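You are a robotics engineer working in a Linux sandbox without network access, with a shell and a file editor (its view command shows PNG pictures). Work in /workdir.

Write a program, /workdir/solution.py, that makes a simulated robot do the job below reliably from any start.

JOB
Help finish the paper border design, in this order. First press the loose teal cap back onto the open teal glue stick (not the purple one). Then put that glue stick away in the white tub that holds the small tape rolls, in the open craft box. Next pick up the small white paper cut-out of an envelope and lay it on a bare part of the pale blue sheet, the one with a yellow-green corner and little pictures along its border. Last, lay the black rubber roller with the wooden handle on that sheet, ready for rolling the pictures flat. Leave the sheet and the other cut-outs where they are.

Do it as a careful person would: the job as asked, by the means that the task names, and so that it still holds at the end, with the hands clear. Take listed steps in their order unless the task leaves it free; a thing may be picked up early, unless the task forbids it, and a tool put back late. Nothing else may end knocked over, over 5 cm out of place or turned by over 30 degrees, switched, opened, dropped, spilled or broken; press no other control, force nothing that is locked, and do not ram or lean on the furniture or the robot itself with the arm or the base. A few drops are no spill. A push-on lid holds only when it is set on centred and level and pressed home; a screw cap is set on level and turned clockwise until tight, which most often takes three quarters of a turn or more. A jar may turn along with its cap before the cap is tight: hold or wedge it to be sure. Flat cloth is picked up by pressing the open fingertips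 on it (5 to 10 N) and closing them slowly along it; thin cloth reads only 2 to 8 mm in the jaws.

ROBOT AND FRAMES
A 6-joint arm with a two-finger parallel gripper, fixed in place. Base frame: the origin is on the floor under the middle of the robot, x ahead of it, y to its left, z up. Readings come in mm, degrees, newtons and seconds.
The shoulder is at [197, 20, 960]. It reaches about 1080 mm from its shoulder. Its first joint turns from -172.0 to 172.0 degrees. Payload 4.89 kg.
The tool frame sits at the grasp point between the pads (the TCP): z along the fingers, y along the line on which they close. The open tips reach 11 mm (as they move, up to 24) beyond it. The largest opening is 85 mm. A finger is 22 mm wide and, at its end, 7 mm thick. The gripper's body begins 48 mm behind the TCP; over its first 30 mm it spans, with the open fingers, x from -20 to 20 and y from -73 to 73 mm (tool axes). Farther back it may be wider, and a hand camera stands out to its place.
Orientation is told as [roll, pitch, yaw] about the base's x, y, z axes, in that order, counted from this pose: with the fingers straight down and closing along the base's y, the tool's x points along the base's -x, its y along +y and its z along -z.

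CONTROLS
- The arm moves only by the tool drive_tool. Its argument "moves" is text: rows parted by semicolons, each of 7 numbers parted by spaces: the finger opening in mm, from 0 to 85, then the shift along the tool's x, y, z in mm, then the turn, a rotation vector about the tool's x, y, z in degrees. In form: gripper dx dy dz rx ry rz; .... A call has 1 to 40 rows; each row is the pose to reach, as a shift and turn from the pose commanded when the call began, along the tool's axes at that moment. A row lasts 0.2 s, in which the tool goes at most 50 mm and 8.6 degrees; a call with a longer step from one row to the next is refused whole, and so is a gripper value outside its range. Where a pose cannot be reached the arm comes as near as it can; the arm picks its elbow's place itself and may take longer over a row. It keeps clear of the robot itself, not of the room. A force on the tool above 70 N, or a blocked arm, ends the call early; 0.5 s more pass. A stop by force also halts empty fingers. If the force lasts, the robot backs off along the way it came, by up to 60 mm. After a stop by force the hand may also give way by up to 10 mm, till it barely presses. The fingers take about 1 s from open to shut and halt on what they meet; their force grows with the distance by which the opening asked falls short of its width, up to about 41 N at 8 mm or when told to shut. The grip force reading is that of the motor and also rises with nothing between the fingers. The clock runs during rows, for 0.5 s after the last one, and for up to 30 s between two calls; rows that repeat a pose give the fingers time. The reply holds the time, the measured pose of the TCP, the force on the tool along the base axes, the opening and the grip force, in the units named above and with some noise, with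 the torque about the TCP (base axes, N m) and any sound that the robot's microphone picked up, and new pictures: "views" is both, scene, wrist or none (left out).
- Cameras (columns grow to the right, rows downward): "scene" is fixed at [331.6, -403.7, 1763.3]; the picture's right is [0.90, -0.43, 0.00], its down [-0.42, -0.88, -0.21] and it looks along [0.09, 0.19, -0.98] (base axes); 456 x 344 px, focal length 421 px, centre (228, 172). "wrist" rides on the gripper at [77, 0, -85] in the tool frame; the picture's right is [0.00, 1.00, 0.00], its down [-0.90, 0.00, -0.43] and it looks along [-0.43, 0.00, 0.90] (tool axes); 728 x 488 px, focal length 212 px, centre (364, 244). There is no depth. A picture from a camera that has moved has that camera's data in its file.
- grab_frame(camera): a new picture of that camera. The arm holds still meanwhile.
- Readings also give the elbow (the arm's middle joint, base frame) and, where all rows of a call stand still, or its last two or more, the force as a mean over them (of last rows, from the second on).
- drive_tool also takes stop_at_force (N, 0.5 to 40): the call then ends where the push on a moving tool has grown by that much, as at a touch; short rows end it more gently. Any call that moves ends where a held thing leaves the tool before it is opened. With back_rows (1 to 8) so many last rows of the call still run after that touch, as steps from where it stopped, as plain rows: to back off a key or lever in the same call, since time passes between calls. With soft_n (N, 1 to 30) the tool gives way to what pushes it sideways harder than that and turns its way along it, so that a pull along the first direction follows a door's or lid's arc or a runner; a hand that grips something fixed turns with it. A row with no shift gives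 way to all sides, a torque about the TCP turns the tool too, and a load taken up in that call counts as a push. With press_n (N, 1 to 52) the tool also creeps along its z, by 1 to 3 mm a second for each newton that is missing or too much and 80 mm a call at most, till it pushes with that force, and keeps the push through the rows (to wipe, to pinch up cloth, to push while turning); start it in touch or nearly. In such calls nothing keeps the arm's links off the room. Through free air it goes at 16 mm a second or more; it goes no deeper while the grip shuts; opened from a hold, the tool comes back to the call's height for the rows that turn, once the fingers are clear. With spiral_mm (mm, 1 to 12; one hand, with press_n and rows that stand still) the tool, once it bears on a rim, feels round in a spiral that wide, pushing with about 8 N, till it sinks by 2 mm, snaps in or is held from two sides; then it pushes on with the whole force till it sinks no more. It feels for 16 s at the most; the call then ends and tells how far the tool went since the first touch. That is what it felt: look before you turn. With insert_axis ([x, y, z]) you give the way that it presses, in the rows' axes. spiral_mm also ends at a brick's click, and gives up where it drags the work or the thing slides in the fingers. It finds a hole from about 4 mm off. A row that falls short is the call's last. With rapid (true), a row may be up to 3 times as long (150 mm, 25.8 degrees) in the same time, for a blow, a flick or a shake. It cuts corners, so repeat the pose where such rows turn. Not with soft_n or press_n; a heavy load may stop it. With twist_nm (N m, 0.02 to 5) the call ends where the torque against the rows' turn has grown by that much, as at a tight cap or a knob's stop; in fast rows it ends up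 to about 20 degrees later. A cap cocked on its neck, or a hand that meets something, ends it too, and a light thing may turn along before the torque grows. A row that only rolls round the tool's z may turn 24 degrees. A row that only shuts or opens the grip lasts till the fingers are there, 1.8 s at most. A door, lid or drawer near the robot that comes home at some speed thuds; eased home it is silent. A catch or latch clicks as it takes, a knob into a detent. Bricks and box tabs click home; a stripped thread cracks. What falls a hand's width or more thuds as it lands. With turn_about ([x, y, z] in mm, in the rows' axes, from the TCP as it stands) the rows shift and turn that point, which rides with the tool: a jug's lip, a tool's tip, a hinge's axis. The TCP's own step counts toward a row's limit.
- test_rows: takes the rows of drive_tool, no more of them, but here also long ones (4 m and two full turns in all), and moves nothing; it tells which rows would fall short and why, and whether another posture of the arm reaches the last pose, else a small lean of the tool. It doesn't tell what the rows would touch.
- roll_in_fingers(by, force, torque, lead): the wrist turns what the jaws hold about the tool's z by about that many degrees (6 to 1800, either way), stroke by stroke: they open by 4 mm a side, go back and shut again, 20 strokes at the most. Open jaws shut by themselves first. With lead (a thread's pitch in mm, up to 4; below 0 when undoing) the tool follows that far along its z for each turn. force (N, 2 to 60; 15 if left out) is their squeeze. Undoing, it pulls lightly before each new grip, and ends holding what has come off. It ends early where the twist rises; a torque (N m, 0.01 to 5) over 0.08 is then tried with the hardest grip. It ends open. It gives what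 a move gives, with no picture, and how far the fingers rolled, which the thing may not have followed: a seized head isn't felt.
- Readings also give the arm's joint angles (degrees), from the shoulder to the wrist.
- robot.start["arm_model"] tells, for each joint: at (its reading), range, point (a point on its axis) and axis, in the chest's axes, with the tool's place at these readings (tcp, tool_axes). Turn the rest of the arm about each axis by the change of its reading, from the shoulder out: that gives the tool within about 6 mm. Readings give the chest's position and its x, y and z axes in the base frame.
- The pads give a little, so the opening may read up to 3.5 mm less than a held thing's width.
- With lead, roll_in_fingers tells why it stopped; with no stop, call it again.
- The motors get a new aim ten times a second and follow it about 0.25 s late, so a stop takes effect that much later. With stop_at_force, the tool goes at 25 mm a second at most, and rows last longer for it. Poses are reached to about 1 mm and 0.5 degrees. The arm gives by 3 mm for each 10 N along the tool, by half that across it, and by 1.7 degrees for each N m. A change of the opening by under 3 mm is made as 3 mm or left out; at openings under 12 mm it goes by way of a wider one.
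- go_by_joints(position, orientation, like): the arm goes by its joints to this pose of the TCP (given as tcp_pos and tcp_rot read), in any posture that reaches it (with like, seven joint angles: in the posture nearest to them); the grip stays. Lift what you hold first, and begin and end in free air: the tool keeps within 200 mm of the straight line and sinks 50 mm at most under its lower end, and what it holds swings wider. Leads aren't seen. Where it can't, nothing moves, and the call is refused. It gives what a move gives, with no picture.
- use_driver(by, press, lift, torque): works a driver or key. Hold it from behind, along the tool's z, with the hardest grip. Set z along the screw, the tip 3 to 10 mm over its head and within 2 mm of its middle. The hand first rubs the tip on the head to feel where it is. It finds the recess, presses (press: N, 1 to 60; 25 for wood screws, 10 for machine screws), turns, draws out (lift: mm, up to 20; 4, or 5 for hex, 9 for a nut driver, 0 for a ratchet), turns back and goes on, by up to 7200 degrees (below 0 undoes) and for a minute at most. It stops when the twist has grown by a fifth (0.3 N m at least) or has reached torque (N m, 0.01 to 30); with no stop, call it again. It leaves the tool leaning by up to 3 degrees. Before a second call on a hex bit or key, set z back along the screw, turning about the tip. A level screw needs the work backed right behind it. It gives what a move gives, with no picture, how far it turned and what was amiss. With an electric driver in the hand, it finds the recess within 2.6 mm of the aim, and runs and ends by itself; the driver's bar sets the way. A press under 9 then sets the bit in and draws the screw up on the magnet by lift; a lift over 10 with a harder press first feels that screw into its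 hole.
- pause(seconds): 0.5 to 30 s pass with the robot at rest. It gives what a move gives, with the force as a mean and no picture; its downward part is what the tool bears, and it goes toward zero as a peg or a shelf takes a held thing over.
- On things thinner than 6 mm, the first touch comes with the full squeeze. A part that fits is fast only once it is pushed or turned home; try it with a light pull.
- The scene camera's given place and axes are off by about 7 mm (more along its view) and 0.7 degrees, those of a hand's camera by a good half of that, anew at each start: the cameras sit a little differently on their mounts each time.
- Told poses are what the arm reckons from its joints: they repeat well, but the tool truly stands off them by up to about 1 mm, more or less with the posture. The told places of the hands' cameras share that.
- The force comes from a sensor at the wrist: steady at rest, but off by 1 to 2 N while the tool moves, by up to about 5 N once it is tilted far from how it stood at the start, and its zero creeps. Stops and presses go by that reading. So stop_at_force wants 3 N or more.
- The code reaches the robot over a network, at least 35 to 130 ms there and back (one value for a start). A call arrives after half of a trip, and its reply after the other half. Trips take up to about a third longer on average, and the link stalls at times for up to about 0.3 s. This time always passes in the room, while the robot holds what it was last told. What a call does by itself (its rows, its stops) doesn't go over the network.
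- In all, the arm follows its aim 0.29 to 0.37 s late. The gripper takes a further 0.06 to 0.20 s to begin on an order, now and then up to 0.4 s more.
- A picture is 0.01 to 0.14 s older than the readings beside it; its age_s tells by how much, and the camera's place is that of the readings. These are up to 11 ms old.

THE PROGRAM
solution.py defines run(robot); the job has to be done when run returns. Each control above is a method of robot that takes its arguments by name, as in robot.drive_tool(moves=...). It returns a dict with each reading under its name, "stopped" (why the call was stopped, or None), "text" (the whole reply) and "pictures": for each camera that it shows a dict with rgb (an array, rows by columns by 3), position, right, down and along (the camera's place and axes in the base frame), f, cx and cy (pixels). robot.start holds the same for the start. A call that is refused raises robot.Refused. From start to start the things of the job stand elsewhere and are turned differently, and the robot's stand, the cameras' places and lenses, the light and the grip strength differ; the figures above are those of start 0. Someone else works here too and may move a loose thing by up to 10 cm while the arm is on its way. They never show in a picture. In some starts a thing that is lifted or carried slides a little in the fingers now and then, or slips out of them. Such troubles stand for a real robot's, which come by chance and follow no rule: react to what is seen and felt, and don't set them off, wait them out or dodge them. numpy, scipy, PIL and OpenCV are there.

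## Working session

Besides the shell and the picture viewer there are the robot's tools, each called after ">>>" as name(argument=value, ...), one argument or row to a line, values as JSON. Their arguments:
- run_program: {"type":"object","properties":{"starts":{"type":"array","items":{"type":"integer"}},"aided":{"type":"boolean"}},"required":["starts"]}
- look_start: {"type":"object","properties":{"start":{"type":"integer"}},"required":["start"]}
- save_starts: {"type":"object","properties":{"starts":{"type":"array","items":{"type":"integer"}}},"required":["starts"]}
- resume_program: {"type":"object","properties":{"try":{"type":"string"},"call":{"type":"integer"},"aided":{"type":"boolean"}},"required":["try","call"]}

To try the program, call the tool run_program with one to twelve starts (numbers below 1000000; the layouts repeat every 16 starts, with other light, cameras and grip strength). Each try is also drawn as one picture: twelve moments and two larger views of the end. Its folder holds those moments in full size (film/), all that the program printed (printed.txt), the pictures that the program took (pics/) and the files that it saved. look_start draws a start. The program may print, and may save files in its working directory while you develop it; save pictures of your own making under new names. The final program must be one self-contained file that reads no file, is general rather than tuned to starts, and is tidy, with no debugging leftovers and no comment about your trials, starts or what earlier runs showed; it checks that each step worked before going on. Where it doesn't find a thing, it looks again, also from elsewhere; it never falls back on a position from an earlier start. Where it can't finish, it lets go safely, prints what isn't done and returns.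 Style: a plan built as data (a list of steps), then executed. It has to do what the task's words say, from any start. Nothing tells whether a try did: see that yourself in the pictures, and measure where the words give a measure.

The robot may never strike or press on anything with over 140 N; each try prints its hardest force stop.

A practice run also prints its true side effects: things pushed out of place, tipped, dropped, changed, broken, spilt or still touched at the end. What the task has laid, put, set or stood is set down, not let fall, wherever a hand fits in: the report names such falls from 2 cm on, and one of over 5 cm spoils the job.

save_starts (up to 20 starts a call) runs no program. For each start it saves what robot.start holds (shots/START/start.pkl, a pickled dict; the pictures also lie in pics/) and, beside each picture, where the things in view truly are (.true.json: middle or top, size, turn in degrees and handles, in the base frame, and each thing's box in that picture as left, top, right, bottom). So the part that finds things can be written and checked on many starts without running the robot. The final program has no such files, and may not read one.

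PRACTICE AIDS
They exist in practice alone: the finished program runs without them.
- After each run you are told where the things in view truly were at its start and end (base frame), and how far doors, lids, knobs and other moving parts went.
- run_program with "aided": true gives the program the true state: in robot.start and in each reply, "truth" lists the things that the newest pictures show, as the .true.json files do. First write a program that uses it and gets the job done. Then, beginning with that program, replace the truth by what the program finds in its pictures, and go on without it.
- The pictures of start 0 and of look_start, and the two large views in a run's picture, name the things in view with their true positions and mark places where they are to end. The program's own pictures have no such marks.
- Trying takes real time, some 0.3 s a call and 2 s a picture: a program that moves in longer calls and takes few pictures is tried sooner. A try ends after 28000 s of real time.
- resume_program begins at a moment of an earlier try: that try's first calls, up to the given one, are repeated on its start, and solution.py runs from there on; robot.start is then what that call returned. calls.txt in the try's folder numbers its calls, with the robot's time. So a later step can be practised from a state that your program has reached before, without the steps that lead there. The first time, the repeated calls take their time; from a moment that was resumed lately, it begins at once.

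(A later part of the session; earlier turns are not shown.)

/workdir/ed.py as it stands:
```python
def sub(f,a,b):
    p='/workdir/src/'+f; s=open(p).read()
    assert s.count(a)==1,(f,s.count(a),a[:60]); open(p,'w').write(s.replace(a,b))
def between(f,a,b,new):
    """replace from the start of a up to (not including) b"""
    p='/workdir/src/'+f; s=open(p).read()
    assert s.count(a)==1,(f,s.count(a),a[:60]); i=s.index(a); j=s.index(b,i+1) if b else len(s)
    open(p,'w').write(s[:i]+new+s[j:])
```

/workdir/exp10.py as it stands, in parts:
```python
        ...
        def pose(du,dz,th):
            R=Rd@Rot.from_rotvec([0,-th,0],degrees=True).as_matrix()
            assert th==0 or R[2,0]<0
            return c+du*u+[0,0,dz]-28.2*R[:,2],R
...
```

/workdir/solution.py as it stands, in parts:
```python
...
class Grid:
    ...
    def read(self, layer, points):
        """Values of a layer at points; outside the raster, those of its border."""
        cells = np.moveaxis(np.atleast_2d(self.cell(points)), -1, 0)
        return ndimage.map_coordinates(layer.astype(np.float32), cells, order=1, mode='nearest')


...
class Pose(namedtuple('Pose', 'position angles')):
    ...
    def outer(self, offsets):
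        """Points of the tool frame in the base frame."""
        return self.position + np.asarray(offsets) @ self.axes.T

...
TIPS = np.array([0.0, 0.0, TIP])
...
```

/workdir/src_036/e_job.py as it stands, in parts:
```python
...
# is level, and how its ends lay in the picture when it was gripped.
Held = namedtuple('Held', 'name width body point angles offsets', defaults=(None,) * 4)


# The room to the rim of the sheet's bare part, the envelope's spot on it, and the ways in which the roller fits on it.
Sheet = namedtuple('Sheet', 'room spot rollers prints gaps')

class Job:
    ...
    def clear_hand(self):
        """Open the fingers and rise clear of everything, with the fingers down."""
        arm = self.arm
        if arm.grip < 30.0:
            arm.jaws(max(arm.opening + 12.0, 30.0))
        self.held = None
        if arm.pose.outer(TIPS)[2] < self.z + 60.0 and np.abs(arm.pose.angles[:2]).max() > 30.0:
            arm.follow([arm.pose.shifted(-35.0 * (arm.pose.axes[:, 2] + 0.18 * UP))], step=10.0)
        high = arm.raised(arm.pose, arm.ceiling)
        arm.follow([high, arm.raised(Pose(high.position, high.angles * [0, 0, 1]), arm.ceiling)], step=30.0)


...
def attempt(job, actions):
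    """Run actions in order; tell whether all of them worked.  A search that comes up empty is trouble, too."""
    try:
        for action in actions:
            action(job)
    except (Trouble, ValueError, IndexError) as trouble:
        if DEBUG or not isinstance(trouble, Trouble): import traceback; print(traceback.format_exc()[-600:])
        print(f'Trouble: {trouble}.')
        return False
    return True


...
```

```bash
cd /workdir && sed -n 1,302p src/b_see.py; sed -n 444,496p src/b_see.py
```

```text
DEBUG=False
# ---------------------------------------------------------------- fitting shapes to pictures

def outline(view, body, count=72):
    """Evenly spaced pixels on the outline of a convex body, and the outward normals there."""
    pixels = view.project(body)
    corners = pixels[cv2.convexHull(pixels.astype(np.float32), returnPoints=False)[:, 0]]
    sides = np.roll(corners, -1, 0) - corners
    lengths = np.linalg.norm(sides, axis=1) + 1e-9
    ends = np.cumsum(lengths)
    along = (np.arange(count) + 0.5) / count * ends[-1]
    side = np.searchsorted(ends, along)
    directions = sides[side] / lengths[side, None]
    return corners[side] + directions * (along - ends[side] + lengths[side])[:, None], directions[:, ::-1] * [1, -1]


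def steps_across(views, layer, body, reach, ends_only=False):
    """By how much a layer is higher just inside a body's outline than just outside it, point by point."""
    steps = [np.zeros(0 if views else 1)]
    for view in views:
        pixels, normals = outline(view, body)
        if ends_only:
            pixels, normals = (part[np.abs(normals[:, 1]) > 0.7] for part in (pixels, normals))
        inside, outside = pick(getattr(view, layer), [pixels - reach * normals, pixels + reach * normals])
        steps.append(inside - outside)
    return np.concatenate(steps)


def contrast(views, layer, body, reach, ends_only=False):
    return float(steps_across(views, layer, body, reach, ends_only).mean())


def outlined(views, rod, reach):
    """The share of a cap's or stick's outline that the pictures show."""
    return float(ramp(steps_across(views, 'tint', rod.body(), reach), 0.02, 0.07).mean())


def climb(score, start, steps, reaches=(3.0, 1.2)):
    """The parameters near `start` with the highest score(parameters, reach), from coarse to fine."""
    best, steps = np.array(start, float), np.array(steps, float)
    for reach in reaches:
        simplex = np.vstack([best, best + np.diag(steps * reach / reaches[0])])
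        best = minimize(lambda values: -score(values, reach), best, method='Nelder-Mead',
                        options={'initial_simplex': simplex, 'xatol': 0.03, 'fatol': 1e-4, 'maxfev': 300}).x
    return best


def showing(views, points, most=4):
    """The nearest of the views that show all those points."""
    middle = np.mean(np.atleast_2d(points), 0)
    views = [view for view in views if view.shows(points).all()]
    return sorted(views, key=lambda view: np.linalg.norm(view.position - middle))[:most]


def silhouette(view, body):
    """Pixels spread over a body's silhouette."""
    pixels = outline(view, body)[0]
    middle = pixels.mean(0)
    return middle + np.multiply.outer(np.linspace(0.25, 0.88, 8), pixels - middle)


def share_within(view, layer, body):
    return float(pick(getattr(view, layer), silhouette(view, body)).mean())


def rectangle(centre, angle, length, width, count=1):
    """Points along the border of a horizontal rectangle, `count` to a side."""
    corners = np.array([[1, 1], [-1, 1], [-1, -1], [1, -1], [1, 1]]) * [length / 2, width / 2]
    border = np.vstack([np.linspace(a, b, count, endpoint=False) for a, b in zip(corners, corners[1:])])
    return centre + border @ [heading(angle), heading(angle + 90)]


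def mean_layer(views, layer, points):
    stack = overlay(views, layer, points)
    return np.nansum(stack, 0) / np.maximum(np.isfinite(stack).sum(0), 1)


# ---------------------------------------------------------------- the things

class Rod(namedtuple('Rod', 'centre axis length')):
    """The cap or the glue stick."""

    @property
    def standing(self):
        return abs(self.axis[2]) > 0.7

    def body(self):
        return cylinder(self.centre - self.axis * self.length / 2, self.axis, self.length, ROD_RADIUS)


Flat = namedtuple('Flat', 'centre angle')


class Tub(namedtuple('Tub', 'centre angle')):
    """`centre` is the middle of its floor."""

    def holds(self, point):
        along, across = np.abs(np.array([heading(self.angle), heading(self.angle + 90)]) @ (point - self.centre))
        return along < TUB_LENGTH / 2 - 8.0 and across < TUB_WIDTH / 2 - 8.0


class Roller(namedtuple('Roller', 'drum angle')):
    """`drum` is the middle of the drum; `angle` is the heading from there to the handle."""

    def spine(self, distance):
        sag = (DRUM_RADIUS - HANDLE_RADIUS) / HANDLE_END
        return self.drum + np.multiply.outer(distance, heading(self.angle) - sag * UP)

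    def drum_body(self):
        axle = heading(self.angle + 90)
        return cylinder(self.drum - axle * DRUM_LENGTH / 2, axle, DRUM_LENGTH, DRUM_RADIUS)

    def handle_body(self):
        start, end = self.spine(HANDLE_START), self.spine(HANDLE_END)
        return cylinder(start, (end - start) / np.linalg.norm(end - start), HANDLE_END - HANDLE_START, HANDLE_RADIUS)

    def footprint(self):
        """Points round the frame and the handle, on the surface that the roller lies on."""
        def part(start, end, width, count):
            middle = at_height(self.spine((start + end) / 2), self.drum[2] - DRUM_RADIUS)
            return rectangle(middle, self.angle, end - start, width, count)

        return np.vstack([part(-DRUM_RADIUS, CROSSBAR, FRAME_WIDTH, 3),
                          part(CROSSBAR, HANDLE_END, 2 * HANDLE_RADIUS, 4)])


def find_rods(views, grid, z, length, least, rises=(0.0,)):
    """Caps, open sticks or capped sticks, by their length; the best fit first.

    They are sought on the plane at z and, free to lean, at about each of the other `rises` above it.
    """
    found = []
    for rise, standing in itertools.product(rises, (True, False)):
        level = z + rise + (length / 2 if standing else ROD_RADIUS)

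        def rod(values):
            x, y, angle, up, slope = np.append(values, np.zeros(5 - len(values)))
            axis = UP if standing else np.cos(np.radians(slope)) * heading(angle) + np.sin(np.radians(slope)) * UP
            return Rod(np.array([x, y, level + up]), axis, length)

        likely = blur(mean_layer(views, 'teal', grid.points(level)), 7.0 / grid.step)
        for cell in peaks(likely, 30.0 / grid.step, 0.06, 3 if rise else 6):
            place = grid.place(cell)
            near = showing(views, at_height(place, level))

            def score(values, reach):
                return np.tanh(steps_across(near, 'tint', rod(values).body(), reach) / 0.15).mean()

            if standing:
                starts = Grid.around(place, 12.0, 6.0).points(0.0).reshape(-1, 3)[:, :2]
            else:
                starts = [[*(place + shift * length * heading(angle)[:2]), angle]
                          for angle in range(0, 180, 15) for shift in (-0.3, -0.15, 0.0, 0.15, 0.3)]
            start = max(starts, key=lambda values: score(values, 4.0))
            if rise:
                start = np.append(start, np.zeros((4 if standing else 5) - len(start)))
            values = climb(score, start, [4.0, 4.0, 8.0, 6.0, 8.0][:len(start)], (4.0, 1.5))
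            best = rod(values)
            if near and (not rise or best.body()[:, 2].min() > z + 4.0 or best.axis[2] % 1.0 > 0.15):
                fit = likeness(near, best)
                found.append((fit * (1.0 + score(values, 1.5)) * (0.95 if rise else 1.0), fit, best))
    if DEBUG: print([(round(float(m),2),round(float(f),2),r.centre.round().tolist(),r.axis.round(2).tolist()) for m,f,r in sorted(found,key=lambda e:-e[0])[:4]])
    return [rod for _, fit, rod in sorted(found, key=lambda entry: -entry[0]) if fit > least]


def likeness(views, rod):
    """From 0 to 1: the rod's outline is there, it is teal, and its top is white only if it is the open stick."""
    body = rod.body()

    def most(layer):
        return max(share_within(view, layer, body) for view in views)

    fit = outlined(views, rod, 1.5)
    if rod.length == CAP_HEIGHT:
        colour = max(ramp(most('aqua'), 0.05, 0.2), rod.standing * hollowness(views, rod), 0.3)
        return float(fit * ramp(most('deep'), 0.3, 0.7) * colour)
    if rod.standing:
        top = circle(rod.centre + rod.length / 2 * UP, 5.0)[None]
        if rod.length == STICK_HEIGHT:
            fit *= np.median([view.sample(view.white, top).mean() for view in views]) ** 2
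        else:
            fit *= max(view.sample(view.teal, top).mean() for view in views)
    return float(fit * ramp(most('teal'), 0.03, 0.15))


def hollowness(views, cap):
    """From 0 to 1: the top of a standing cap shows a teal rim round a darker inside."""
    inside, rim = (circle(cap.centre + cap.length / 2 * UP, radius)[None] for radius in (6.0, ROD_RADIUS - 0.6))
    return max(ramp(np.median(view.sample(view.light, rim)) - np.median(view.sample(view.light, inside)), 0.15, 0.45)
               * ramp(np.median(view.sample(view.coolness, rim)), 0.0, 0.08) for view in views)


def turned_right_way(views, rod):
    """The rod with its axis toward the end that belongs on top: the stick's white neck, or the cap's closed end."""
    def neck(axis):
        return sum(view.sample(view.white, circle(rod.centre + (rod.length / 2 - 8.0) * axis, 4.0, axis)[None]).mean()
                   for view in views)

    def closed(axis):
        end = rod.centre + rod.length / 2 * axis
        facing = [axis @ (view.position - end) / np.linalg.norm(view.position - end) for view in views]
        view = views[np.argmax(facing)]
        green = view.channels[1]
        darkest = np.percentile(view.sample(green, [circle(end, radius, axis) for radius in (3.0, 6.0, 9.0)]), 15)
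        return darkest / np.percentile(pick(green, silhouette(view, rod.body())), 90) if max(facing) > 0.15 else 0.55

    if rod.length == CAPPED_HEIGHT or rod.length == STICK_HEIGHT and rod.standing:
        return rod
    if DEBUG: print('   ends',[round(float((closed if rod.length == CAP_HEIGHT else neck)(a)),2) for a in (rod.axis,-rod.axis)])
    return rod._replace(axis=max((rod.axis, -rod.axis), key=closed if rod.length == CAP_HEIGHT else neck))


def centre_of_neck(view, guess):
    """The middle of the rings that the open stick's top shows from above; None if there are none."""
    turn = np.radians(np.arange(0, 360, 6))
    spokes = np.stack([np.cos(turn), np.sin(turn), 0 * turn], -1) * np.arange(6.0, 14.5, 0.5)[:, None, None]

    def profile(place):
        return view.sample(view.blue, at_height(place, guess[2]) + spokes)

    def symmetry(place, _reach=None):
        return float((np.diff(profile(place).mean(1)) ** 2).sum())

    start = max(Grid.around(guess, 8.0, 1.0).points(0.0).reshape(-1, 3)[:, :2], key=symmetry)
    place = climb(lambda values, reach: 100 * symmetry(values), start, [0.5, 0.5], (1.0,))
    slopes = np.diff(profile(place), axis=0)
    round_enough = symmetry(place) > 0.55 * (slopes ** 2).mean(1).sum()
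    white = np.median(view.sample(view.pallor, at_height(place, guess[2]) + 0.5 * spokes))
    return at_height(place, guess[2]) if round_enough and 0.75 < white < 1.15 else None


def find_rings(views, grid, z, layer, sign, least, count):
    """Middles of tape rolls: rings on which sign * layer is higher than inside and outside them."""
    plan = blur(sign * mean_layer(views, layer, grid.points(z + ROLL_TOP)), 1.0 / grid.step)
    spokes = []
    for angle in range(0, 360, 15):
        inner, ring, outer = (ndimage.shift(plan, -radius / grid.step * heading(angle)[:2], order=1, mode='nearest')
                              for radius in (ROLL_RADIUS - 12, ROLL_RADIUS - 3, ROLL_RADIUS + 4))
        spokes.append(ring - np.maximum(inner, outer))
    score = blur(np.sort(spokes, 0)[4:14].mean(0), 1.0 / grid.step)
    return [at_height(grid.place(cell), z + ROLL_TOP) for cell in peaks(score, 36.0 / grid.step, least, count)]


def find_tub(views, near, z):
    """The tub round the tape rolls that lie near that point, or None."""
    rings = find_rings(views, Grid.around(near, 100.0, 1.0), z, 'light', -1.0, 0.03, 5)
    if not rings:
        return None
    grid = Grid.around(rings[0], 130.0, 1.0)
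    plan = blur(mean_layer(views, 'light', grid.points(z + TUB_RIM)), 0.7)

    def rims(centres, angle):
        outer, rim, inner = (rectangle(np.zeros(3), angle, TUB_LENGTH - less, TUB_WIDTH - less, 14)
                             for less in (-4.0, 3.0, 10.0))
        outer, rim, inner = (grid.read(plan, centres[:, None] + border) for border in (outer, rim, inner))
        return (np.tanh((rim - inner) / 0.15) + np.tanh((rim - outer) / 0.15)).mean(1)

    play = np.array([TUB_LENGTH, TUB_WIDTH]) / 2 - ROLL_RADIUS + 1.0
    offsets = Grid(-play, play, 1.5).points(0.0).reshape(-1, 3)[:, :2]
    starts = []
    for angle in np.arange(0.0, 180.0, 2.0):
        centres = rings[0] + offsets @ [heading(angle), heading(angle + 90)]
        starts.append([*centres[rims(centres, angle).argmax(), :2], angle])

    def score(values, _reach=None):
        return rims(at_height(values, 0.0)[None], values[2])[0]

    values = climb(score, max(starts, key=score), [1.0, 1.0, 1.0], (1.0,))
    if DEBUG: print('   rim',score(values))
    return Tub(at_height(values, z + TUB_FLOOR), values[2]) if score(values) > 0.35 else None


def find_envelope(views, grid, z, on_table=True):
    """A white rectangle of the envelope's size with a red seal in its middle, or None."""
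    points = grid.points(z + 0.5)
    redness = -ranked(overlay(views, 'coolness', points), 0.25, -1.0)
    band = disc(14.0 / grid.step)
    cv2.circle(band, (len(band) // 2,) * 2, int(round(7.0 / grid.step)), 0, -1)
    seal = blur(redness, 1.5 / grid.step) - cv2.dilate(blur(np.abs(redness), 1.5 / grid.step), band)
    best, best_fit = None, 0.0
    for cell in peaks(seal, 12.0 / grid.step, 0.02, 8):
        dot = at_height(grid.place(cell), z + 0.5)
        near = showing(views, dot, 3)

        def border(values, less=0.0):
            return rectangle(at_height(values, dot[2]), values[2], ENVELOPE_LENGTH - less, ENVELOPE_WIDTH - less, 8)

        def score(values, reach):
            return contrast(near, 'blue', border(values), reach)

        values = max(([*dot[:2], angle] for angle in range(0, 180, 6)), key=lambda start: score(start, 2.0))
        if on_table:
            values = climb(score, values, [1.5, 1.5, 4.0], (2.0, 1.2))
        paper = np.abs(grid.read(redness, border(values, 10.0))).max() < 0.16
        inside, outside = (mean_layer(near or views, 'blue', border(values, less)[None]) for less in (7.0, -7.0))
        edge = np.percentile(inside - outside, 25) - 0.05 if on_table else 1.0
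        if DEBUG and paper: print('    env',dot.round(),round(float(seal[cell]),2),round(float(edge),2),round(apart(values,dot),1))
        if near and paper and apart(values, dot) < 4.0 and seal[cell] * edge > best_fit:
            best, best_fit = Flat(at_height(values, z), values[2]), seal[cell] * edge
    return best


    return Table(Flat(at_height(level.max() * heading(angle), z), angle), np.ptp(level), (across.min(), across.max()))


class Chart:
    """What a set of views shows on the table: what lies on it and what stands tall on it."""

    def __init__(self, views, table, z):
        self.views, self.table, self.z, self.grid = list(views), table, z, Grid.under(views, 2.0)
        points = self.grid.points(z)
        self.top, inner = table.holds(points, -6.0), table.holds(points, 8.0)
        # Glare and overexposure only make wood paler, so the least pale view of a spot is the truest.
        self.pallor = ranked(overlay(views, 'pallor', points), 0.0, 2.0)
        unseen = self.pallor > 1.9
        wood = self.pallor < np.percentile(self.pallor[inner & ~unseen], 25) + 0.21
        wood &= ranked(overlay(views, 'black', points), 0.5, 1.0) < 0.5
        wood &= ranked(overlay(views, 'coolness', points), 0.0, 0.0) < -0.05
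        scraps = cv2.morphologyEx(np.minimum(self.pallor, 1.0), cv2.MORPH_TOPHAT, disc(20)) > 0.1
        self.clutter = inner & (cv2.morphologyEx(np.uint8(scraps | ~wood), cv2.MORPH_OPEN, np.ones((2, 2))) > 0)

    def column(self, layer, heights):
        """For each cell, the mean of a layer above it, by the views that see it against the table."""
        means = []
        for height in heights:
            points = self.grid.points(self.z + height)[::2, ::2]
            stack = overlay(self.views, layer, points, 70.0)
            stack[[~self.table.holds(view.locate(view.project(points), self.z), 0.0) for view in self.views]] = np.nan
            means.append(np.nansum(stack, 0) / np.maximum(np.isfinite(stack).sum(0), 1.5))
        return blur(cv2.resize(np.mean(means, 0), self.grid.shape[::-1]), 1.5) * self.top

    @cached_property
    def towers(self):
        """The cup of pens, and anything as large, dark and high."""
        core = cv2.morphologyEx(self.column('deep', (40.0, 65.0, 90.0)), cv2.MORPH_OPEN, disc(11))
        return grown(core > np.clip(0.85 * core.max(), 0.3, 0.55), 6)

    @cached_property
    def tall(self):
        """The towers and the other glue stick."""
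        return self.towers | grown(self.column('purple', (20.0, 40.0, 60.0, 80.0)) > 0.5, 3)

    def distance(self, mask):
        """Distance of each cell from a mask; negative inside it.  The mask ends where the chart does."""
        mask = np.pad(mask, 1)
        outside, inside = (cv2.distanceTransform(np.uint8(part), cv2.DIST_L2, 5) for part in (~mask, mask))
        return np.clip(outside - inside, -250.0, 250.0)[1:-1, 1:-1] * self.grid.step

    def covered(self, points, margin):
        """The cells within a margin of the convex hull of some points."""
        hull = cv2.convexHull(np.int32(np.round(self.grid.cell(points)[:, ::-1])))
        mask = cv2.fillConvexPoly(np.zeros(self.grid.shape, np.uint8), hull, 1)
        return grown(mask, margin / self.grid.step)

    def bare_sheet(self):
```

```bash
cd /workdir && cat > e1.py <<'E'
from ed import *
sub('e_job.py',"arm.pose.outer(TIPS)[2] < self.z + 60.0 and np.abs(arm.pose.angles[:2]).max() > 30.0","arm.pose.outer(TIPS)[2] < arm.ceiling - 175.0 and np.abs(arm.pose.angles[:2]).max() > 30.0")
sub('e_job.py',"except (Trouble, ValueError, IndexError) as trouble:","except (Trouble, ValueError, LookupError, cv2.error) as trouble:")
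sub('e_job.py',"""defaults=(None,) * 4)


# The room to the rim of the sheet's bare part, the envelope's spot on it, and the ways in which the roller fits on it.
""","""defaults=(None,) * 4)

# The room to the rim of the sheet's bare part, the envelope's spot on it, and the ways in which the roller fits on it.
""")
E
python3 e1.py; python3 build.py final; awk 'length>120{print FILENAME": "FNR": "length}' solution.py; grep -n -i "debug\|pickle\|open(\|trial\|print(" solution.py; python3 -m pyflakes solution.py 2>&1 | head; cat > e2.py <<'E'
import ast,re,collections
src=open('solution.py').read(); t=ast.parse(src)
words=collections.Counter(re.findall(r'[A-Za-z_]\w*',src))
names=set()
for n in ast.walk(t):
    if isinstance(n,(ast.FunctionDef,ast.ClassDef)): names.add(n.name)
    elif isinstance(n,ast.Name) and isinstance(n.ctx,ast.Store): names.add(n.id)
    elif isinstance(n,ast.Attribute) and isinstance(n.ctx,ast.Store): names.add(n.attr)
    elif isinstance(n,ast.alias): names.add((n.asname or n.name).split('.')[0])
print([n for n in names if words[n]<2])
for f in ast.walk(t):
    if isinstance(f,ast.FunctionDef):
        st={n.id for n in ast.walk(f) if isinstance(n,ast.Name) and isinstance(n.ctx,ast.Store)}|{a.arg for a in f.args.args}
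        ld={n.id for n in ast.walk(f) if isinstance(n,ast.Name) and isinstance(n.ctx,ast.Load)}
        u={x for x in st-ld if not x.startswith('_') and x not in('self','cls')}
        if u: print(f.name,u)
E
python3 e2.py
```

```text
2106 lines
534:    def footprint(self):
1275:        footprints = cells[:, None] + shape.footprint()
1381:        under = chart.covered(roller.footprint(), 10.0) if roller else np.zeros(chart.grid.shape, bool)
1609:    def bring_to_open(self, name, rod):
1651:                self.bring_to_open(name, rod)
1892:            clutter |= chart.covered(self.places['roller'].footprint(), 0.0)
2014:        self.held = Held('roller', 2 * HANDLE_RADIUS - 1.0, arm.pose.inner(roller.footprint()),
2032:            if roller and self.chart.grid.read(self.sheet.room, roller.footprint()).min() > -25.0:
2084:        print(f'Trouble: {trouble}.')
2100:                print(f'Done: {step.goal}.')
2104:            print('Not done: ' + '; '.join(later.goal for later in PLAN[number:]) + '.')
python3.13: No module named pyflakes
[]
```

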